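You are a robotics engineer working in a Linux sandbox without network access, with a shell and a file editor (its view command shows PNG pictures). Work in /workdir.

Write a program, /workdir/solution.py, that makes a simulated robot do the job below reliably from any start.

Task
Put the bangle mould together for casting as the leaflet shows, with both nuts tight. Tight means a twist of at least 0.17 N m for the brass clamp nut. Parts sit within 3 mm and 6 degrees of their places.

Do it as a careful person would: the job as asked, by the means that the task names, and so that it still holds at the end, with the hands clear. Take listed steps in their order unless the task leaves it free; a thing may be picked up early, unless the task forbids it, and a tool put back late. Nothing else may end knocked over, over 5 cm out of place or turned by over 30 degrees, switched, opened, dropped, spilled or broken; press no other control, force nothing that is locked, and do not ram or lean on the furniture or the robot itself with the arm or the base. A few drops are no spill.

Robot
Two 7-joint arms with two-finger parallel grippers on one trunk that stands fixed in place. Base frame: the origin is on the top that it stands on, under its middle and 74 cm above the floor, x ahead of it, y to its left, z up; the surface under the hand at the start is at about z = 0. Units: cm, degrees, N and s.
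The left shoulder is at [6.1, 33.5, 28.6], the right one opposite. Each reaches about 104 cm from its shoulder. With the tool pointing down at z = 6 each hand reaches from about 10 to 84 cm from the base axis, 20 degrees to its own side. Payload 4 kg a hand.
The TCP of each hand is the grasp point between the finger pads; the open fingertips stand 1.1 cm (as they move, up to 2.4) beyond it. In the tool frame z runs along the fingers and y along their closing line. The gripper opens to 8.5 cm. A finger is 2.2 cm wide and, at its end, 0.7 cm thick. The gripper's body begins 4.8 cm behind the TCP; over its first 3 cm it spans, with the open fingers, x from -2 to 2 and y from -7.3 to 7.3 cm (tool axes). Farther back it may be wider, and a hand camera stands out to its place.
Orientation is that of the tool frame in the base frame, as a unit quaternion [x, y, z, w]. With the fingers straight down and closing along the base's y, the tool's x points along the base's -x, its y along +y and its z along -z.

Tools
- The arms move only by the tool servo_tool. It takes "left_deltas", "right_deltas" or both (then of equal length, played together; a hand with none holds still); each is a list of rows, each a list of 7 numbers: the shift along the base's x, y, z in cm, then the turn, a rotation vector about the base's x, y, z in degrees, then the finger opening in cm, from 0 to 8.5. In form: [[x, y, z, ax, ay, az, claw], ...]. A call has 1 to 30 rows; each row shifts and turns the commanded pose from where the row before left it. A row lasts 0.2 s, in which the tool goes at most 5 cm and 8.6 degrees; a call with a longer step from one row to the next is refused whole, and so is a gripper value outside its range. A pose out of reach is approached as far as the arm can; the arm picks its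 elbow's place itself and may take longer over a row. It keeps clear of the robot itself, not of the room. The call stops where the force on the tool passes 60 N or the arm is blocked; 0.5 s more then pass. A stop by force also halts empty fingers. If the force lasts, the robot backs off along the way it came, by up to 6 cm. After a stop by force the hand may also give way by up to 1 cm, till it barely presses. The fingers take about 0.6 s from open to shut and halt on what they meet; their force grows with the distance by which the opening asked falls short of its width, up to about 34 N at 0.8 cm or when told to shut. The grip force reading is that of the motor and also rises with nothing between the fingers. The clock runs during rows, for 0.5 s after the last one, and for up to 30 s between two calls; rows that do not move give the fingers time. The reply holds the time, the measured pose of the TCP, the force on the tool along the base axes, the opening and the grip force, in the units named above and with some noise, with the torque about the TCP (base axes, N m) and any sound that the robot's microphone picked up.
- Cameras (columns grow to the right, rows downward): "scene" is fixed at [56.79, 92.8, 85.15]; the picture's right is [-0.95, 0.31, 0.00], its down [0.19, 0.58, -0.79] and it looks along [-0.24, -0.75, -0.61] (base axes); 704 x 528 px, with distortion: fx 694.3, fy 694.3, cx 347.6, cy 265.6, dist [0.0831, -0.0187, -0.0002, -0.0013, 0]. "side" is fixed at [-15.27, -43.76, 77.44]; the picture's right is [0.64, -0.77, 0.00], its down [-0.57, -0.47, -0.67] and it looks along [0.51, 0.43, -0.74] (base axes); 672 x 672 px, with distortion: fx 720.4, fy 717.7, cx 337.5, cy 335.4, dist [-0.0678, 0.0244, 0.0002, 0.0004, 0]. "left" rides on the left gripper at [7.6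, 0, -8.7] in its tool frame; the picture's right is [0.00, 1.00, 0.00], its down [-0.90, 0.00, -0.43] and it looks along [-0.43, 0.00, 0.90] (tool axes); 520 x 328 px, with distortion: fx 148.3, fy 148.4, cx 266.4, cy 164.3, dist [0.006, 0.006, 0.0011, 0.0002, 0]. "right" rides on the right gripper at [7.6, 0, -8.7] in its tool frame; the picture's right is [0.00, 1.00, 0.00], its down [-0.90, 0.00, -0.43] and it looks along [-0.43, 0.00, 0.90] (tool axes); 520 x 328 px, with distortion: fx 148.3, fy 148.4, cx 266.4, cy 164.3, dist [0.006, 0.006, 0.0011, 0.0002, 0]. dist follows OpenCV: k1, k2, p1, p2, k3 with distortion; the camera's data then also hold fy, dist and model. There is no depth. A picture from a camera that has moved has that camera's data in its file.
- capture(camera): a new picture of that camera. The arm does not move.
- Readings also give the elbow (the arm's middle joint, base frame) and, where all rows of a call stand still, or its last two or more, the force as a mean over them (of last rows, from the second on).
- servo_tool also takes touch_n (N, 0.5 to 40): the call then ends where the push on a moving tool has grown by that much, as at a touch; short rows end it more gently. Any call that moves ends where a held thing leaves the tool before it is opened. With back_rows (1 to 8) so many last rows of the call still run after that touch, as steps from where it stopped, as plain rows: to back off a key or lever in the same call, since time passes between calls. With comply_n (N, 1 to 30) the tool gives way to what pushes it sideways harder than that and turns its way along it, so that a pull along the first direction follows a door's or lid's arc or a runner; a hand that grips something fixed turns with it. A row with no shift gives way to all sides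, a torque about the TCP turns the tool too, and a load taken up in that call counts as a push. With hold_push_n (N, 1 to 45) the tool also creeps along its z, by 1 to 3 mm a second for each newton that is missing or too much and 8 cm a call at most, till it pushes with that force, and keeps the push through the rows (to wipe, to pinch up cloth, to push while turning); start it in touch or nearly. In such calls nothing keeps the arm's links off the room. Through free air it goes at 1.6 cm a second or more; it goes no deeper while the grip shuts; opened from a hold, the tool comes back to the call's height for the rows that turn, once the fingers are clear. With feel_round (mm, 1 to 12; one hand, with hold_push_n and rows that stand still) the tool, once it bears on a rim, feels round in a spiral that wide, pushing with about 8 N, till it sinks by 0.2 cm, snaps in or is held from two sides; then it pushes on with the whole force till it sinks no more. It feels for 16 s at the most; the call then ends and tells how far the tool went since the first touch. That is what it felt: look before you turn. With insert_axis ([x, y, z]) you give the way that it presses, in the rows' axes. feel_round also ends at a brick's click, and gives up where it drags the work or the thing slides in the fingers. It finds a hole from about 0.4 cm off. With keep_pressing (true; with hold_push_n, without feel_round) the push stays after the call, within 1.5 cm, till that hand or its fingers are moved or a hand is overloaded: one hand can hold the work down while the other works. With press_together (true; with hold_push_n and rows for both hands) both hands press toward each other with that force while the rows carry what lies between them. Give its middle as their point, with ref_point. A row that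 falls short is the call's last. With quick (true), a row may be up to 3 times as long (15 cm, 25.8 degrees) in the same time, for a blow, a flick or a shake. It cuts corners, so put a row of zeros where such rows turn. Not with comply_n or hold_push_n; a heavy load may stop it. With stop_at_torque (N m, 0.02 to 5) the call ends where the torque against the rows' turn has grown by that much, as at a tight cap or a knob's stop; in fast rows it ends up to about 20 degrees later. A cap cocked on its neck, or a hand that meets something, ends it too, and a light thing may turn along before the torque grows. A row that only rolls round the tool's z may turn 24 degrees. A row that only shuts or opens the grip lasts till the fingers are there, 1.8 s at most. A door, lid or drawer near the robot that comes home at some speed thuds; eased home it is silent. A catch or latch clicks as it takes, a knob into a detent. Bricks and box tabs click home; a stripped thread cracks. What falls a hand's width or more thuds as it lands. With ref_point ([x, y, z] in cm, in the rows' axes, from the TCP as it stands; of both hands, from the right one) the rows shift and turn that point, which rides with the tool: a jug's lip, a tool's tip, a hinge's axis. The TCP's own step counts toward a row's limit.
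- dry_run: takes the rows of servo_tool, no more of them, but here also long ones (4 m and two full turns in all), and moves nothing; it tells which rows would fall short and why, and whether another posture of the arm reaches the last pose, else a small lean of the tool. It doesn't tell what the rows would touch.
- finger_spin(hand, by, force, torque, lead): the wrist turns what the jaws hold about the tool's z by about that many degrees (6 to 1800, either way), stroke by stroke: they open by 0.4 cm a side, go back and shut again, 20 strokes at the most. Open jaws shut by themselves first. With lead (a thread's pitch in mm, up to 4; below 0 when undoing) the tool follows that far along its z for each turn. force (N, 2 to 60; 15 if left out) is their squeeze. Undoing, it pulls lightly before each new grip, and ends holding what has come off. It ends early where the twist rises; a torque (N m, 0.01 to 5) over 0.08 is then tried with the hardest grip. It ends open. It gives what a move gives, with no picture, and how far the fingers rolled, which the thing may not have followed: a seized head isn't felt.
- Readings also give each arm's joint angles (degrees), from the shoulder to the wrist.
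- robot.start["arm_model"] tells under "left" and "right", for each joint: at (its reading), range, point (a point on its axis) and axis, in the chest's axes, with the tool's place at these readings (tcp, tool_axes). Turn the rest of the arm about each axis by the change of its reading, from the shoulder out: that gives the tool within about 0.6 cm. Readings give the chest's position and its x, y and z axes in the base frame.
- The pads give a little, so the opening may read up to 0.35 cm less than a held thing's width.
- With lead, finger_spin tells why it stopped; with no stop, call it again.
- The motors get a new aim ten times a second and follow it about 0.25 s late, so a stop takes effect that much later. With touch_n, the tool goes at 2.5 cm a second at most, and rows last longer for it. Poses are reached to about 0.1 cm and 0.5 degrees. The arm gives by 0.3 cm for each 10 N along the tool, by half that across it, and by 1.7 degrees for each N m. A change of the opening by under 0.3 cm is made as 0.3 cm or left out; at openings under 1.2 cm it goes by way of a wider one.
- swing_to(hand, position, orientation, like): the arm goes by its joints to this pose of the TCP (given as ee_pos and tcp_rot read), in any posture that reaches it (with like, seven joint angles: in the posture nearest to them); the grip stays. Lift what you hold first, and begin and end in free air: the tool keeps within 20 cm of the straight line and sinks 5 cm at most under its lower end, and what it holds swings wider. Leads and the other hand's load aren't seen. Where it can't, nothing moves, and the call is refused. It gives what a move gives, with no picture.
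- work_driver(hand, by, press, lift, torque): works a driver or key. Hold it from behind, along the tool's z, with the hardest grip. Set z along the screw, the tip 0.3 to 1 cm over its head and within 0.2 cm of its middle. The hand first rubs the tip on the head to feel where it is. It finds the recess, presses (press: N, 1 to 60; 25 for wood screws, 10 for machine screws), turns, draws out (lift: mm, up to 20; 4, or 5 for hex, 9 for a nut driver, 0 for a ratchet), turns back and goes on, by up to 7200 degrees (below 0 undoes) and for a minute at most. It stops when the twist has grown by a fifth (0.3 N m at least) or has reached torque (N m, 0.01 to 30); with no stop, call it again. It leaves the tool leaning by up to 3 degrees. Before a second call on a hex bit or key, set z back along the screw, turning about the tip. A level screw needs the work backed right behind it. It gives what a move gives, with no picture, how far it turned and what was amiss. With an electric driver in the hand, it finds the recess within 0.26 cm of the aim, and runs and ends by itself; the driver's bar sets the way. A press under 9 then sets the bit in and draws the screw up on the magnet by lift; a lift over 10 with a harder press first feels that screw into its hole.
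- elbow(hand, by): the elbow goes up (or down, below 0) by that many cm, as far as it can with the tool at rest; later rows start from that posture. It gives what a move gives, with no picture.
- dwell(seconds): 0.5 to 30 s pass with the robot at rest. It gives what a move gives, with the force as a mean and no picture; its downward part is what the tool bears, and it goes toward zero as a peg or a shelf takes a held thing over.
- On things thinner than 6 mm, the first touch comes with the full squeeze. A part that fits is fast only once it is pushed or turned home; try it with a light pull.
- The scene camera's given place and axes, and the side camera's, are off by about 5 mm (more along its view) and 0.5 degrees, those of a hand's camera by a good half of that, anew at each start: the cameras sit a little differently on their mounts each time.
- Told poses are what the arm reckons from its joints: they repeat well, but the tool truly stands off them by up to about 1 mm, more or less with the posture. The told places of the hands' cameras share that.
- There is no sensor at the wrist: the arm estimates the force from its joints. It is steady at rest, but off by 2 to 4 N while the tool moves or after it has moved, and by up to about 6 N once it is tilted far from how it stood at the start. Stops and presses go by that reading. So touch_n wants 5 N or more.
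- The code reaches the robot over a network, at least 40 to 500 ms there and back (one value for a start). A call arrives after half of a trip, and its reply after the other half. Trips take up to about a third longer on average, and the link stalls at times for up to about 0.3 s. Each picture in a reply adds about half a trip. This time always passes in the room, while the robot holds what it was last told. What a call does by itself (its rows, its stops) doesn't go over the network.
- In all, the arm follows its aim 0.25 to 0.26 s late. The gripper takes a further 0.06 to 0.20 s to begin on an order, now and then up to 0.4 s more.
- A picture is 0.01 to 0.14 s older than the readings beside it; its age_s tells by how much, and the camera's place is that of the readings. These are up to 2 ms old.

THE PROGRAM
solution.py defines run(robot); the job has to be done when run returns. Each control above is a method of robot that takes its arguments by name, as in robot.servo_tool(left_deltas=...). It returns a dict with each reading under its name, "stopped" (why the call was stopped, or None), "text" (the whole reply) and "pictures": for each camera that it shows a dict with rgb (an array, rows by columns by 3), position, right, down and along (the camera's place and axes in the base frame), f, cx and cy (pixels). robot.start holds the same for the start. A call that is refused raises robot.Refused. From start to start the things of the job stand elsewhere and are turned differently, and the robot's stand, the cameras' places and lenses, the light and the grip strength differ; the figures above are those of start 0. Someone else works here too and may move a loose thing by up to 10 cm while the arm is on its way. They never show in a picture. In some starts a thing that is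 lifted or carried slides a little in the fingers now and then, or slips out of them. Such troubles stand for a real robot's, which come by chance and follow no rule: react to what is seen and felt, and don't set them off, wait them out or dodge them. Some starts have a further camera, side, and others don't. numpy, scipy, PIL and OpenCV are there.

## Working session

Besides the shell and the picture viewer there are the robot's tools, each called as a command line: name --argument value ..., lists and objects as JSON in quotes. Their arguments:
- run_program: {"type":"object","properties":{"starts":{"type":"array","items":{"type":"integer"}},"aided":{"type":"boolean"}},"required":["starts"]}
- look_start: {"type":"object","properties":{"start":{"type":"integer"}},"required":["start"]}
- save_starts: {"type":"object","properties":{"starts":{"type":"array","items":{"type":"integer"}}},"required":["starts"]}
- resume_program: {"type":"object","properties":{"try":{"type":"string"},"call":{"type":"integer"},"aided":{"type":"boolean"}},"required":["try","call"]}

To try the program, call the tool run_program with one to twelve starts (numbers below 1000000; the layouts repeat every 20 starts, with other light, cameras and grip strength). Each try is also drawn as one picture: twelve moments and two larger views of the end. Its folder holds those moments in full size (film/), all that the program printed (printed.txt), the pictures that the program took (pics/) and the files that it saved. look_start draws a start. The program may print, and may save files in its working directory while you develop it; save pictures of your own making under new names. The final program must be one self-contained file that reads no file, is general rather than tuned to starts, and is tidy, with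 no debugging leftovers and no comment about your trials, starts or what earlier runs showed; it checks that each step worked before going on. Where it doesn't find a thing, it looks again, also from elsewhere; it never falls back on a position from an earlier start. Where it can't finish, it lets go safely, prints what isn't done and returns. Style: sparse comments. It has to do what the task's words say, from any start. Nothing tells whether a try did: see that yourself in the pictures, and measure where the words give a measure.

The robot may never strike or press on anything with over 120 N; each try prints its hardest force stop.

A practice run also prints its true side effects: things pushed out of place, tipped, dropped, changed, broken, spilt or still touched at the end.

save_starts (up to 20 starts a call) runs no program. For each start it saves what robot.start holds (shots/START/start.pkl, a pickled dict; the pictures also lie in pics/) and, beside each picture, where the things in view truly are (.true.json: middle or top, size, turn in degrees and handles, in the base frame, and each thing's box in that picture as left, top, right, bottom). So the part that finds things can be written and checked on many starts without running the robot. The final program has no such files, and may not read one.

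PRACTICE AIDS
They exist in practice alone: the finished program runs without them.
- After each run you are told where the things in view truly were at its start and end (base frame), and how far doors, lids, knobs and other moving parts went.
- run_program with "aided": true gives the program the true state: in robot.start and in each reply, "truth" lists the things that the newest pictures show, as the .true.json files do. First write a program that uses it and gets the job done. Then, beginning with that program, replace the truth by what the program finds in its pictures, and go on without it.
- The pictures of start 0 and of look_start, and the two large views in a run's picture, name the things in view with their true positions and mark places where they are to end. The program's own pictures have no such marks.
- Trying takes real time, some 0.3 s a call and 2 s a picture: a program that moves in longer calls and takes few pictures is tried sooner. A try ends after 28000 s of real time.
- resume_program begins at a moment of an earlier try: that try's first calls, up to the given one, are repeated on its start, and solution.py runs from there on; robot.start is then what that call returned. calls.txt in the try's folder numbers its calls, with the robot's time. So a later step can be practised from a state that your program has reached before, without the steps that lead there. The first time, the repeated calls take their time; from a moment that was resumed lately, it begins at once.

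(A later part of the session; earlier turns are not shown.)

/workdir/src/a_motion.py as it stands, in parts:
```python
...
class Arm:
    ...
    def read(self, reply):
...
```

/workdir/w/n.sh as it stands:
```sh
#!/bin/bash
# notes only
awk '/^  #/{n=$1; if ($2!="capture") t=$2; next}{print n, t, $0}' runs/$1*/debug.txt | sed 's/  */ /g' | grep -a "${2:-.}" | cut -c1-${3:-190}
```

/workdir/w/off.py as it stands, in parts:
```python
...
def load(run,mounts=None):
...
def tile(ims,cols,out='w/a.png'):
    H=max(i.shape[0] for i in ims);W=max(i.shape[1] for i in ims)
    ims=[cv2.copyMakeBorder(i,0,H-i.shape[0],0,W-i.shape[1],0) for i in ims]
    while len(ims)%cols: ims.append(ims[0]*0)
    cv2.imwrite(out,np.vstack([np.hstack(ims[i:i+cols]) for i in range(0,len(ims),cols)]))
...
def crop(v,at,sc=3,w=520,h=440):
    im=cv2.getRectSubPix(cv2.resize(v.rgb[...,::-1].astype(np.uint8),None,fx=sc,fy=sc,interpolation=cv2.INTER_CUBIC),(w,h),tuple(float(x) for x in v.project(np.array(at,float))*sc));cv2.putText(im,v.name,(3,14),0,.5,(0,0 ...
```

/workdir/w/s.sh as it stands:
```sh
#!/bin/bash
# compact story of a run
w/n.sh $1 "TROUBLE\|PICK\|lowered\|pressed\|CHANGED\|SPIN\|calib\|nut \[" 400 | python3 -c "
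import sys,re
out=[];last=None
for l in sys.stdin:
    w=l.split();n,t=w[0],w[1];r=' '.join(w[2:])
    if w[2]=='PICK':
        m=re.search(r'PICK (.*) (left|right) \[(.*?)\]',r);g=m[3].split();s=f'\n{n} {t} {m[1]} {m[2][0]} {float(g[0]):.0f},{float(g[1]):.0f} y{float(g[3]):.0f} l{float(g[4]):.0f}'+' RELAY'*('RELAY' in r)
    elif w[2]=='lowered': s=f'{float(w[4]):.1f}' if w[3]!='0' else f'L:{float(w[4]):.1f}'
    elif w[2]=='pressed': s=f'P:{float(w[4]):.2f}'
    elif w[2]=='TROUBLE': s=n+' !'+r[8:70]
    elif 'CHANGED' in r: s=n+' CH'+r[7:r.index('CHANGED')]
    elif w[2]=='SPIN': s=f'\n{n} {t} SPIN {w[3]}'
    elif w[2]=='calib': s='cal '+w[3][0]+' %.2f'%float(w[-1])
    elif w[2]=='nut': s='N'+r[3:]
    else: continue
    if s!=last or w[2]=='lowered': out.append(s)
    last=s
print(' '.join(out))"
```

```bash
cd /workdir; grep -n "finger_spin" runs/020_start45/calls.txt runs/020_start46/calls.txt | cut -c1-200; sed -n 255,259p runs/020_start45/calls.txt | cut -c1-200
python - <<'E'
import glob,pickle
for d in sorted(glob.glob('runs/0*')):
    try: log=pickle.load(open(d+'/log.pkl','rb'))
    except: continue
    m=[max([o.get(h+'_grip_force',0) for _,_,o in log]) for h in ('left','right')]
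    if max(m)>5: print(d,m)
E
cat > solution.py <<'E'
def run(robot):
    def tell(tag):
        robot.capture(camera='right'); o = robot.dwell(seconds=.5)
        print(tag, [(t['centre'], t['yaw']) for t in o['truth'] if 'nut' in t['name'] or 'base' in t['name']], o['t'], o['right_ee_pos'], o['right_joint angles'])
    def spin(**k):
        o = robot.finger_spin(hand='right', lead=1.0, **k); print(k, o['text'][o['text'].index('fingers rolled'):].replace('\n', ' ')); tell('   ')
        return o['stopped']
    tell('start')
    for _ in range(3):
        if spin(by=1800, force=15, torque=0.06): break
    for tq in (0.1, 0.14, 0.17, 0.2, 0.23, 0.26, 0.3, 0.35, 0.4):
        spin(by=60, force=60, torque=tq)
E
```

```text
runs/020_start45/calls.txt:257:257 531.3 s finger_spin
runs/020_start45/calls.txt:259:259 601.7 s finger_spin
runs/020_start45/calls.txt:261:261 640.9 s finger_spin
runs/020_start45/calls.txt:309:309 780.9 s finger_spin
runs/020_start45/calls.txt:311:311 854.3 s finger_spin
runs/020_start45/calls.txt:313:313 892.2 s finger_spin
runs/020_start45/calls.txt:330:330 998.0 s finger_spin
runs/020_start46/calls.txt:254:254 601.6 s finger_spin
runs/020_start46/calls.txt:256:256 673.6 s finger_spin
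runs/020_start46/calls.txt:258:258 719.6 s finger_spin
runs/020_start46/calls.txt:308:308 885.2 s finger_spin
runs/020_start46/calls.txt:310:310 957.4 s finger_spin
runs/020_start46/calls.txt:312:312 996.1 s finger_spin
runs/020_start46/calls.txt:329:329 1042.8 s finger_spin
255 464.2 s servo_tool
256 467.7 s servo_tool
257 531.3 s finger_spin
258 532.4 s servo_tool
259 601.7 s finger_spin
runs/007_start7 [34.3, 0.2]
runs/009_start7 [34.5, 0.2]
runs/010_start7 [30.8, 34.5]
runs/011_start7 [0.1, 33.8]
runs/012_start7 [0.2, 33.8]
runs/013_start7 [0.2, 33.8]
runs/017_start40 [35.6, 37.3]
runs/017_start41 [29.7, 32.4]
runs/017_start42 [38.0, 0.2]
runs/017_start45 [20.1, 20.6]
runs/018_start41 [32.0, 32.3]
runs/018_start42 [39.5, 0.3]
runs/018_start43 [19.4, 20.4]
runs/018_start44 [23.1, 23.3]
runs/018_start45 [20.3, 0.2]
runs/018_start51 [37.6, 40.2]
runs/018_start54 [42.7, 44.4]
runs/019_start42 [39.4, 40.5]
runs/019_start43 [19.7, 20.3]
runs/019_start45 [19.9, 20.3]
runs/019_start49 [23.1, 23.4]
runs/019_start51 [37.8, 40.4]
runs/019_start54 [40.3, 44.3]
runs/020_start44 [23.1, 0.2]
runs/020_start45 [20.3, 20.7]
runs/020_start46 [35.9, 38.3]
runs/020_start47 [35.7, 0.2]
runs/020_start49 [23.2, 23.4]
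runs/020_start51 [37.8, 40.5]
```

resume_program --try "020_start45" --call 260 --aided true

```text
start 45: the program ran to its end; ended at 775 s after 32 calls; force stops 0; side effects: none; picture: runs/022_start45/film.png
truly, at the start (base frame, cm): mould base plate middle [24.9, 7.3, 2.5], turned -123.0 degrees; mould core middle [18.5, 28.3, 3.2], turned 2.0 degrees; pink half shell middle [28.9, 35.6, 1.5], turned -84.0 degrees; pink half shell middle [30.0, 25.3, 1.5], turned 96.0 degrees; blue mould plate middle [29.8, -15.0, 1.6], turned -90.0 degrees; orange pouring cone middle [25.3, -29.7, 2.1], turned 40.0 degrees; green vent tube middle [28.5, -6.6, 2.5], turned 84.0 degrees; brass clamp nut middle [16.3, -5.8, 1.8], turned 48.0 degrees; brass clamp nut middle [30.9, -28.5, 1.3], turned 40.0 degrees; leaflet middle [51.6, 15.0, 13.3], turned -90.0 degrees; black felt tray middle [25.8, -15.0, 0.9], turned -90.0 degrees; grey felt tray middle [25.4, 30.0, 0.6], turned -84.0 degrees
truly, at the end (base frame, cm): mould base plate middle [24.9, 7.4, 2.5], turned -123.0 degrees; mould core middle [24.9, 7.4, 3.9], turned -44.0 degrees; pink half shell middle [23.3, 4.9, 2.2], turned -125.0 degrees; pink half shell middle [26.4, 9.9, 2.2], turned 56.0 degrees; blue mould plate middle [24.9, 7.4, 4.3], turned 58.0 degrees; orange pouring cone middle [25.3, -29.7, 2.1], turned 40.0 degrees; green vent tube middle [28.5, -6.6, 2.5], turned 84.0 degrees; brass clamp nut middle [27.5, 11.5, 5.3], turned 111.0 degrees; brass clamp nut middle [30.9, -28.5, 1.3], turned 40.0 degrees; grey felt tray middle [25.4, 30.0, 0.6], turned -84.0 degrees; leaflet middle [51.6, 15.0, 13.3], turned -90.0 degrees; black felt tray middle [25.8, -15.0,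 0.9], turned -90.0 degrees
5, 5.3], 137.0), ([30.9, -28.5, 1.3], 40.0)] 646.1 [27.55, 11.5, 8.24] [60.9, 39.6, -5.2, 94.8, 5.3, 45.4, -33.9]
{'by': 60, 'force': 60, 'torque': 0.1} fingers rolled: 12.0 strokes: 2 stopped: the twist at the wrist rose to the torque asked for
    [([24.9, 7.4, 2.5], -123.0), ([27.5, 11.5, 5.3], 125.0), ([30.9, -28.5, 1.3], 40.0)] 660.6 [27.52, 11.52, 8.21] [64.8, 39.4, 0.7, 94.8, -0.1, 45.4, -51.4]
{'by': 60, 'force': 60, 'torque': 0.14} fingers rolled: 2.0 strokes: 2 stopped: the twist at the wrist rose to the torque asked for
    [([24.9, 7.4, 2.5], -123.0), ([27.5, 11.5, 5.3], 118.0), ([30.9, -28.5, 1.3], 40.0)] 675.0 [27.53, 11.52, 8.19] [65.8, 39.4, 2.5, 94.8, -1.8, 45.5, -56.7]
{'by': 60, 'force': 60, 'torque': 0.17} fingers rolled: 2.0 strokes: 2 stopped: the twist at the wrist rose to the torque asked for
    [([24.9, 7.4, 2.5], -123.0), ([27.5, 11.5, 5.3], 115.0), ([30.9, -28.5, 1.3], 40.0)] 688.8 [27.55, 11.52, 8.18] [66.2, 39.4, 3.2, 94.8, -2.4, 45.5, -58.6]
{'by': 60, 'force': 60, 'torque': 0.2} fingers rolled: 2.0 strokes: 2 stopped: the twist at the wrist rose to the torque asked for
    [([24.9, 7.4, 2.5], -123.0), ([27.5, 11.5, 5.3], 112.0), ([30.9, -28.5, 1.3], 40.0)] 703.1 [27.5, 11.53, 8.16] [66.8, 39.4, 4.1, 94.8, -3.3, 45.6, -61.5]
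{'by': 60, 'force': 60, 'torque': 0.23} fingers rolled: 1.0 strokes: 2 stopped: the twist at the wrist rose to the torque asked for
    [([24.9, 7.4, 2.5], -123.0), ([27.5, 11.5, 5.3], 112.0), ([30.9, -28.5, 1.3], 40.0)] 716.9 [27.49, 11.53, 8.14] [67.1, 39.5, 4.6, 94.8, -3.7, 45.6, -62.9]
{'by': 60, 'force': 60, 'torque': 0.26} fingers rolled: 60.0 strokes: 3
    [([24.9, 7.4, 2.5], -123.0), ([27.5, 11.5, 5.3], 112.0), ([30.9, -28.5, 1.3], 40.0)] 734.3 [27.5, 11.52, 8.12] [77.7, 40.6, 21.1, 95.1, -17.9, 47.6, -111.5]
{'by': 60, 'force': 60, 'torque': 0.3} fingers rolled: 60.0 strokes: 1
    [([24.9, 7.4, 2.5], -123.0), ([27.5, 11.5, 5.3], 111.0), ([30.9, -28.5, 1.3], 40.0)] 742.8 [27.56, 11.59, 8.16] [86.9, 43.5, 36.9, 95.6, -31.5, 51.3, -160.0]
{'by': 60, 'force': 60, 'torque': 0.35} fingers rolled: 60.0 strokes: 1
    [([24.9, 7.4, 2.5], -123.0), ([27.5, 11.5, 5.3], 111.0), ([30.9, -28.5, 1.3], 40.0)] 758.9 [27.61, 11.55, 8.17] [88.9, 44.7, 40.7, 95.4, -34.6, 53.0, -172.6]
{'by': 60, 'force': 60, 'torque': 0.4} fingers rolled: 60.0 strokes: 1
    [([24.9, 7.4, 2.5], -123.0), ([27.5, 11.5, 5.3], 111.0), ([30.9, -28.5, 1.3], 40.0)] 774.9 [27.59, 11.61, 8.19] [88.7, 44.7, 40.3, 95.2, -34.2, 53.2, -171.9]
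```

```bash
cd /workdir; w/s.sh 020_start51; w/n.sh 020_start51 "PICK vent\|in hand\|PLACE\|locate vent\|lowered" 200 | sed -n '/PICK vent/,$p' | head -70
```

```text
cal l 0.94 cal r 0.96 
#33 108.0 core l 19,32 y180 l25 L:-0.0 
#68 190.6 half shell l 29,34 y173 l5 L:0.0 P:0.42 
#104 254.5 half shell l 29,27 y353 l-25 L:0.0 P:0.47 
#146 330.1 plate r 30,-15 y-0 l0 L:-0.0 
#180 402.0 nut r 22,-13 y240 l0 L:-0.0 
#213 462.0 SPIN right N [ 0.12 -0.04 0.03] 4.505164719348505 0.54 N [ 0.02 0. -0.64] 3.8617162865622765 0.54 
#234 681.4 nut r 21,-22 y210 l15 L:-0.1 
#267 738.0 SPIN left N [-0.01 -0.02 0.03] 4.496240528172612 0.60 N [ 0.06 0.01 -0.51] 3.9863994499861604 0.64 
#290 959.0 SPIN right N [-0.01 0. 0.01] 3.8714278340946504 0.50 N [-0. 0.01 0. ] 3.875461349903285 0.52 
#308 1005.2 pouring cone r 18,-29 y195 l30 RELAY #328 !the vent tube lies awkwardly 
#328 1052.4 vent tube l 20,-28 y-99 l30 RELAY #348 !the vent tube lies awkwardly 
#348 1125.9 vent tube l 27,24 y-120 l-50 #358 !something is in the way of the vent tube 
#358 1151.0 vent tube l 27,24 y-120 l-45 #381 CH [ 0.02 0. -0.06] -8.2 0.86  L:0.5 0.5 0.4 0.5 0.5 0.5 0.5 0.5 0.5 0.5 0.5 0.4 0.5 #435 CH [ 0.16 0. -0.36] 11.2 0.72  0.7 0.7 0.7 -0.1 
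#454 1304.9 pouring cone r 30,-15 y225 l0 L:-0.0
#328 1052.4 PICK vent tube left [ 20.29 -28.46 2.67 -98.94 30. ] [ 70. 49.56 0. 97.61 -67.18 15.22 -87.96] RELAY
#334 1068.5 locate vent tube [ 20.36 -28.17 0.62] t98 y-98.9 r0.86 m0.74 c0.89; [ 20.28 -28.73 0.56] t86 y82.2 r0.76 m0.78 c0.87;
#341 1082.2 in hand [ 0.08 0. -0.13] -6.4 0.88 [0.75 0.88]
#348 1125.9 PICK vent tube left [ 26.95 23.53 3.03 -120.26 -50. ] [ 54.5 56.51 -25. 130.66 60.42 64.7 161.89] 
#354 1140.7 locate vent tube [28.3 25.8 0.44] t90 y-120.4 r0.87 m0.78 c0.82; [28.29 25.79 0.52] t90 y-120.4 r0.87 m0.78 c0.82;
#358 1151.0 PICK vent tube left [ 27.19 23.9 2.52 -120.38 -45. ] [ 51.37 53.85 -25. 133.82 64.09 59.68 161.71] 
#364 1166.6 locate vent tube [28.25 25.67 0.7 ] t90 y-120.7 r0.93 m0.79 c0.92; [28.25 25.66 0.76] t90 y-120.7 r0.93 m0.79 c0.92;
#372 1181.0 in hand [ 0.1 -0. 0.03] 0.0 0.85 [0.85 0.81]
#377 1201.5 in hand [-0.12 0. 0.01] -0.0 0.93 [0.93 0.94]
#379 1204.1 in hand [-0.12 0. 0.03] -0.0 0.86 [0.86 0.85]
#381 1206.5 in hand [ 0.02 0. -0.06] -8.2 0.86 CHANGED [0.5 0.56 0.52 0.53 0.66 0.86]
#381 1206.5 PLACE vent tube [ 23.82 9.8 7.49 210. 44.81] [ 18.31 43.15 0. 118.47 -38.21 58.3 -16.06]
#385 1211.8 in hand [ 0.08 0. -0.09] 0.0 0.89 [0.89 0.92]
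#387 1214.4 in hand [ 0.05 0. -0.04] 0.0 0.90 [0.9 0.92]
#389 1216.7 in hand [ 0.05 0. -0.02] 0.0 0.91 [0.91 0.92]
#389 1216.7 PLACE vent tube [ 23.64 9.75 7.77 210. 36.65] [ 22.4 37.26 0. 122.37 -37.31 51.29 -20.69]
#391 1219.2 in hand [ 0.08 0. -0.04] 0.0 0.87 [0.87 0.91]
#393 1223.5 lowered 0 0.51 [0. 0. 0.] 0.0
#395 1224.7 in hand [ 0.05 0. -0.05] 0.0 0.79 [0.79 0.79]
#397 1228.2 lowered 1 0.51 [-0.06 0.05 0. ] -0.0
#400 1232.4 lowered 2 0.44 [ 0.01 -0.11 0. ] 0.0
#403 1236.5 lowered 3 0.47 [0.08 0.1 0. ] -0.0
#406 1240.7 lowered 4 0.46 [-0.15 -0.03 0. ] 0.0
#409 1244.9 lowered 5 0.46 [ 0.14 -0.09 0. ] -0.0
#411 1246.1 in hand [-0.02 0. -0.01] 0.0 0.84 [0.84 0.85]
#413 1249.6 lowered 6 0.47 [-0.05 0.18 0. ] 0.0
#415 1250.9 in hand [ 0.06 0. -0.1 ] 0.0 0.72 [0.72 0.75]
#417 1254.4 lowered 7 0.47 [-0.09 -0.18 0. ] -0.0
#420 1258.6 lowered 8 0.45 [0.2 0.07 0. ] 0.0
#423 1262.8 lowered 9 0.47 [-0.21 0.09 0. ] -0.0
#426 1267.1 lowered 10 0.45 [ 0.1 -0.21 0. ] 0.0
#429 1271.2 lowered 11 0.44 [0.07 0.24 0. ] -0.0
#431 1272.5 in hand [ 0.05 0. -0.08] 0.0 0.78 [0.78 0.81]
#433 1276.0 lowered 12 0.45 [-0.23 -0.13 0. ] 0.0
#435 1277.2 in hand [ 0.16 0. -0.36] 11.2 0.72 CHANGED [0.61 0.72]
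#437 1281.2 lowered 13 0.66 [ 0.26 -0.06 0. ] -0.0
#440 1285.4 lowered 14 0.66 [-0.16 0.23 0. ] 0.0
#443 1289.5 lowered 15 0.66 [-0.04 -0.29 0. ] -0.0
#446 1294.5 lowered 16 -0.06 [0.23 0.19 0. ] 0.0
#454 1304.9 locate vent tube [21.89 8.71 5.23] t0 y124.9 r0.76 m0.66 c0.84; [21.89 8.72 6.18] t0 y124.9 r0.52 m0.55 c0.58;
#467 1328.1 in hand [ 0.1 0. -0.1] 0.0 0.86 [0.86 0.86]
#469 1330.3 in hand [0. 0. 0.] 0.0 0.88 [0.88 0.87]
#472 1336.9 in hand [-0.01 0. -0.07] -0.0 0.65 [0.65 0.72]
#474 1339.1 in hand [ 0. -0. -0.02] -0.0 0.67 [0.67 0.67 0.67 0.67 0.67 0.67]
#476 1341.6 in hand [ 0. -0. -0.02] -0.0 0.71 [0.71 0.71]
#476 1341.6 PLACE pouring cone [ 16.24 4.8 8.47 195. -0.05] [ 56.81 32.71 -25. 114.08 21.97 37.77 -80.93]
#478 1344.1 in hand [ 0. -0. 0.] 0.0 0.70 [0.7 0.7]
#480 1348.9 lowered 0 -0.04 [0. 0. 0.] 0.0
```

```bash
cd /workdir; for r in runs/019* runs/020*; do echo "== $r"; w/s.sh ${r#runs/}; done 2>&1 | cut -c1-260
```

```text
== runs/019_start42
cal l 0.95 cal r 0.95 
#33 100.7 core l 19,27 y150 l25 L:-0.0 
#68 171.1 half shell l 29,35 y91 l25 L:0.0 P:0.42 
#104 226.9 half shell l 30,28 y182 l5 L:0.7 #132 CH [-0.01 0. -0.02] 1.3 0.82  0.6 0.6 0.6 0.6 0.6 0.6 0.6 0.7 0.6 0.5 0.5 0.5 0.5 0.0 P:0.58 
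#188 335.3 plate r 30,-15 y180 l0 L:-0.0 
#222 388.4 nut r 22,-17 y225 l5 L:-0.0 
#255 439.8 nut r 18,-24 y225 l20 L:-0.1 
#288 485.1 vent tube r 24,-30 y195 l15 L:0.7 #314 CH [-0.07 0. 0.09] 4.8 0.84  -0.1 
#324 535.9 pouring cone r 28,-24 y210 l5 L:-0.0
== runs/019_start43
cal l 0.97 cal r 0.94 
#33 94.0 core l 28,20 y150 l0 L:-0.0 
#67 153.5 half shell l 39,17 y185 l0 L:1.1 1.1 0.0 P:0.50 
#110 213.5 half shell l 38,27 y191 l0 L:0.0 P:0.43 
#147 267.6 plate r 40,-25 y180 l0 L:-0.0 
#181 315.3 nut r 33,-38 y270 l0 L:-0.0 
#214 363.8 nut r 28,-31 y180 l10 L:-0.0 
#247 406.5 vent tube r 34,-22 y1 l-35 #268 CH [-0.08 -0. 0.13] -0.0 0.73  #270 CH [ 0.4 0. -0.33] 0.0 0.56  L:0.6 #274 CH [-0.32 0. 0.21] 0.0 0.83  -0.1 
#284 468.6 pouring cone r 32,-17 y255 l0 L:-0.0
== runs/019_start45
cal l 0.98 cal r 0.95 
#33 99.4 core l 19,28 y165 l25 L:0.0 
#68 169.8 half shell l 29,34 y186 l5 L:1.1 0.0 P:0.44 
#108 228.3 half shell l 30,27 y186 l5 L:0.0 P:1.88 #146 !the half shell did not stay in its place 
#146 281.8 half shell l 27,11 y147 l5 RELAY #165 !the half shell lies awkwardly 
#165 318.0 half shell l 31,26 y90 l0 L:0.5 #194 CH [-0.01 0. -0.04] 1.7 0.85  0.0 P:0.57 
#208 380.2 plate r 30,-15 y180 l0 L:-0.0 
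#242 437.1 nut r 31,-28 y225 l0 #259 CH [0. 0. 0.05] -2.5 0.80  L:-0.1 
#273 483.4 nut l 15,-8 y-106 l-50 #274 !the left arm has no clear way 
#274 489.4 nut l 15,-8 y-106 l-50 #274 !the left arm has no clear way 
#274 489.4 nut l 15,-8 y-106 l-50 #274 !the left arm has no clear way 
#274 489.4 nut l 15,-8 y-106 l-50 #274 !the left arm has no clear way 
#274 489.4 nut l 15,-8 y-106 l-50 #274 !the left arm has no clear way 
#274 489.4 nut l 15,-8 y-106 l-50 #274 !the left arm has no clear way 
#274 489.4 nut l 15,-8 y-106 l-50 #274 !the left arm has no clear way 
#274 489.4 nut l 15,-8 y-106 l-50 #274 !the left arm has no clear way 
#274 489.4 nut l 15,-8 y-106 l-50 #274 !the left arm has no clear way 
#274 489.4 nut l 15,-8 y-106 l-50 #274 !the left arm has no clear way 
#274 489.4 nut l 15,-8 y-106 l-50 #274 !the left arm has no clear way 
#274 489.4 nut l 15,-8 y-106 l-50 #274 !the left arm has no clear way
== runs/019_start49
cal l 0.98 cal r 0.96 
#33 95.0 core l 19,35 y195 l25 L:-0.0 
#68 154.3 half shell l 29,31 y176 l5 L:0.0 P:0.45 
#102 202.1 half shell l 29,38 y176 l5 L:0.0 P:1.83 #136 !the half shell did not stay in its place 
#136 248.4 half shell l 22,15 y443 l5 RELAY #155 !the half shell lies awkwardly 
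#155 282.3 half shell l 28,28 y150 l10 L:1.1 1.1 0.0 P:1.87 #199 !the half shell did not stay in its place 
#199 335.1 half shell r 22,15 y263 l0 #213 !the half shell does not go into its place 
#219 366.9 half shell r 22,15 y263 l0 L:0.0 P:1.93 #255 !the half shell did not stay in its place 
#255 411.4 half shell l 22,15 y444 l5 #273 CH [-0.2 -0. 0.08] -0.0 0.45  #275 CH [-0.22 -0. 0.09] -0.0 0.45  #279 CH [-0.19 -0. 0.08] -0.0 0.47  L:1.1 #283 CH [-0.18 -0. 0.06] -0.0 0.48  0.2 P:1.67 #296 !the half shell did not stay in its place 
#296 465.9 half shell r 22,15 y264 l0 #313 CH [ 0.06 -0. 0.02] 1.7 0.81  L:1.1 0.0 P:1.99 #337 !the half shell did not stay in its place 
#337 519.8 half shell r 22,15 y264 l0 #350 !the half shell does not go into its place 
#356 547.6 half shell r 22,15 y264 l0 #378 CH [ 0.07 -0. -0.07] 1.3 0.79  L:1.2 0.0 P:0.64 
#395 594.9 plate r 29,-8 y182 l0 #416 CH [0.11 0. 0.04] -1.3 0.81  L:-0.0 
#428 640.9 nut r 19,-17 y225 l10 L:-0.0 #461 !the nut is not where it was 
#475 713.4 nut r 19,-24 y210 l20 L:-0.0 
#508 758.2 vent tube r 28,-23 y300 l0 L:-0.0 
#543 811.1 pouring cone r 20,-4 y285 l0 L:-0.1
== runs/019_start51
cal l 0.94 cal r 0.95 
#33 104.2 core l 19,32 y180 l25 L:-0.0 
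#68 175.2 half shell l 28,27 y173 l5 #89 CH [-0.02 -0. -0.07] 1.3 0.69  L:1.2 1.2 1.2 1.1 0.0 P:0.52 
#117 255.8 half shell l 29,34 y-7 l-5 #138 CH [-0.09 0. 0.75] -0.0 0.79  L:1.0 1.0 1.0 1.0 0.0 P:-0.00 
#166 340.6 plate r 30,-15 y-0 l0 #186 CH [ 0.08 -0. 0.39] -0.9 0.76  #188 CH [-0. 0. 0.25] 0.0 0.77  L:-0.1 
#200 411.1 nut r 22,-13 y240 l0 L:-0.0 
#233 465.7 nut r 21,-22 y210 l15 L:-0.0 
#266 521.4 pouring cone r 18,-30 y195 l30 RELAY #286 !the vent tube lies awkwardly 
#286 568.7 vent tube r 20,-28 y-99 l30 RELAY #293 !the vent tube keeps moving 
#293 579.8 vent tube r 20,-26 y84 l-45 #299 !the vent tube keeps moving 
#299 597.5 vent tube r 20,-28 y-96 l40 RELAY #316 !the right arm refused: it found no way there; nothing moved #317 !the right arm refused: it found no way there; nothing moved #318 !the right arm refused: it found no way there; nothing moved #319 !the right a
== runs/019_start54
cal l 0.95 cal r 0.91 
#33 102.3 core l 28,32 y180 l10 L:-0.0 
#68 170.5 half shell l 39,30 y184 l0 #85 CH [0. 0. 0.23] -0.0 0.72  L:0.0 P:0.22 
#104 229.2 half shell l 34,21 y209 l0 L:2.4 1.1 1.1 1.1 1.1 0.7 0.0 P:0.51 
#160 313.6 plate r 40,-20 y180 l0 L:0.0 
#194 367.5 nut r 29,-34 y165 l5 L:-0.0 
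#227 416.6 nut r 27,-29 y195 l10 L:-0.0 
#260 466.6 vent tube r 37,-12 y210 l0 L:-0.0 
#293 515.8 pouring cone r 43,-33 y-25 l0 RELAY #310 !the right arm: stopped (right hand): the held thing left the t 
#324 594.5 pouring cone l 44,-29 y131 l-5 #336 !the left arm has no clear way 
#343 666.0 pouring cone r 40,-18 y90 l-45 #351 !the pouring cone keeps moving 
#351 690.6 pouring cone r 40,-18 y78 l-40 #366 !the right arm: stopped (right hand): the held thing left the t 
#379 747.0 pouring cone r 37,-12 y122 l-30 #396 CH [ 0.12 0. -0.43] -0.0 0.87  L:0.1
== runs/020_start44
cal l 0.30 cal r 0.97 cal l 0.94 
#56 161.1 core l 24,18 y135 l5 L:0.0 #90 !no hand can take the half shell where it is
== runs/020_start45
cal l 0.98 cal r 0.95 
#33 101.8 core l 19,28 y165 l25 L:0.0 
#68 181.9 half shell l 29,34 y186 l5 L:0.0 P:0.42 
#105 239.7 half shell l 30,27 y186 l5 L:0.0 P:0.44 
#148 299.6 plate r 30,-15 y180 l0 L:0.4 0.4 0.3 0.3 0.3 0.4 0.4 0.3 0.3 0.3 -0.1 
#215 395.0 nut r 16,-6 y165 l0 #231 CH [ 0.14 0. -0.21] -0.0 0.67  #235 CH [-0.11 0. 0.22] 0.0 0.82  L:-0.1 
#247 448.8 SPIN right N [0.13 0.07 0.06] 4.498566416608307 0.52 N [-0. -0.02 -0.66] 3.8433008000533424 0.51 
#268 655.7 nut r 31,-28 y225 l0 L:-0.0 
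#299 697.5 SPIN right N [0.12 0.07 0.02] 4.473471709902283 0.56 N [-0. -0.02 -0.57] 3.9065616182671103 0.54 
#320 906.3 SPIN right N [0.04 0.06 0.05] 3.8911025873018006 0.49 #331 !the right arm has no clear way 
#331 999.9 SPIN right #331 !the right arm has no clear way 
#331 999.9 SPIN right #331 !the right arm has no clear way 
#331 999.9 SPIN right #331 !the right arm has no clear way 
#331 999.9 SPIN right #331 !the right arm has no clear way 
#331 999.9 SPIN right #331 !the right arm has no clear way 
#331 999.9 SPIN right #331 !the right arm has no clear way 
#331 999.9 SPIN right #331 !the right arm has no clear way 
#331 999.9 SPIN right #331 !the right arm has no clear way 
#331 999.9 SPIN right #331 !the right arm has no clear way 
#331 999.9 SPIN right #331 !the right arm has no clear way 
#331 999.9 SPIN right #331 !the right arm has no clear way
== runs/020_start46
cal l 0.94 cal r 0.96 
#33 111.1 core l 28,29 y165 l5 L:-0.0 
#68 190.1 half shell l 38,25 y181 l0 L:0.0 P:0.49 
#105 255.9 half shell l 38,32 y181 l0 #119 !the left arm: stopped in row 4 (left hand): the held thing lef 
#133 312.3 half shell l 38,32 y181 l0 L:0.0 P:0.48 
#177 395.2 plate r 38,-13 y163 l0 #195 CH [0.07 0. 0.52] -1.4 0.75  L:-0.0 
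#211 458.8 nut r 41,-24 y150 l0 L:0.0 
#244 513.3 SPIN right N [ 0.14 -0.01 0.05] 4.49716217818097 0.50 N [ 0.01 -0.02 -0.62] 3.8814422792658556 0.48 
#265 736.6 nut r 34,-23 y150 l0 L:-0.0 
#298 796.0 SPIN right N [0.06 0.03 0.12] 4.592728115690468 0.57 N [ 0.02 -0.04 -0.65] 3.9388306707685 0.56 
#319 1012.1 SPIN right N [-0.04 -0.01 0.02] 3.8996269048270302 0.52 N [0.01 0.02 0.01] 3.9059137225932727 0.52 
#336 1053.4 vent tube r 30,-30 y195 l5 #352 CH [ 0.24 0. -0.28] 0.0 0.95  #354 CH [-0.2 0. 0.22] -0.0 0.96  #358 CH [ 0.13 0. -0.15] 0.0 0.81  L:0.1 
#368 1108.8 pouring cone r 29,-9 y180 l0 L:0.6 -0.1
== runs/020_start47
cal r 0.95 cal l 0.98 
#47 147.0 core l 30,21 y105 l0 L:-0.5 #80 !the core did not stay in its place 
#80 226.6 core r 37,-1 y195 l0 
#87 240.2 half shell l 40,24 y180 l0 L:0.0 P:0.55 #126 !the half shell did not stay in its place #126 !no hand can take the half shell where it is
== runs/020_start49
cal l 0.98 cal r 0.95 
#33 98.3 core l 19,35 y195 l25 L:-0.0 
#68 164.2 half shell l 29,31 y176 l5 L:0.0 P:0.45 
#103 213.5 half shell l 29,38 y176 l5 L:0.0 P:0.44 
#144 269.0 plate r 29,-8 y182 l0 #166 CH [ 0.12 -0. 0.03] -1.6 0.77  L:0.0 
#178 319.1 nut r 19,-17 y225 l10 L:-0.0 
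#211 367.0 SPIN right N [ 0.04 0. -0.02] 4.605381045989956 0.45 N [ 0.02 0.02 -0.67] 3.9402576119276786 0.47 
#232 579.1 nut r 19,-24 y210 l20 L:0.0 
#267 624.7 SPIN right N [-0.02 0.01 0.05] 4.650769483406686 0.43 N [-0.01 -0.01 -0.55] 4.101870004191065 0.43 
#288 833.0 SPIN right N [-0.03 -0.01 0.06] 3.999408727307961 0.45 N [ 0.01 -0. -0.01] 3.986450268614021 0.47 
#307 900.1 vent tube r 28,-23 y210 l5 L:-0.0 
#342 947.0 pouring cone r 20,-4 y285 l0 L:-0.0
== runs/020_start51
cal l 0.94 cal r 0.96 
#33 108.0 core l 19,32 y180 l25 L:-0.0 
#68 190.6 half shell l 29,34 y173 l5 L:0.0 P:0.42 
#104 254.5 half shell l 29,27 y353 l-25 L:0.0 P:0.47 
#146 330.1 plate r 30,-15 y-0 l0 L:-0.0 
#180 402.0 nut r 22,-13 y240 l0 L:-0.0 
#213 462.0 SPIN right N [ 0.12 -0.04 0.03] 4.505164719348505 0.54 N [ 0.02 0. -0.64] 3.8617162865622765 0.54 
#234 681.4 nut r 21,-22 y210 l15 L:-0.1 
#267 738.0 SPIN left N [-0.01 -0.02 0.03] 4.496240528172612 0.60 N [ 0.06 0.01 -0.51] 3.9863994499861604 0.64 
#290 959.0 SPIN right N [-0.01 0. 0.01] 3.8714278340946504 0.50 N [-0. 0.01 0. ] 3.875461349903285 0.52 
#308 1005.2 pouring cone r 18,-29 y195 l30 RELAY #328 !the vent tube lies awkwardly 
#328 1052.4 vent tube l 20,-28 y-99 l30 RELAY #348 !the vent tube lies awkwardly 
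#348 1125.9 vent tube l 27,24 y-120 l-50 #358 !something is in the way of the vent tube 
#358 1151.0 vent tube l 27,24 y-120 l-45 #381 CH [ 0.02 0. -0.06] -8.2 0.86  L:0.5 0.5 0.4 0.5 0.5 0.5 0.5 0.5 0.5 0.5 0.5 0.4 0.5 #435 CH [ 0.16 0. -0.36] 11.2 0.72  0.7 0.7 0.7 -0.1 
#454 1304.9 pouring cone r 30,-15 y225 l0 L:-0.0
```

```bash
cd /workdir; cat > w/t32.py <<'E'
exec(open('w/off.py').read())
a,V,log=load('020_start51')
ims=[]
for k in (372,377,379,381,385,387,389,391,395,415,431,435):
    v=V[k];ims.append(crop(v,v.tool_p+v.tool_R@[0,0,3.0],6,300,380))
tile(ims,6)
E
python w/t32.py
```

```text
(no output)
```

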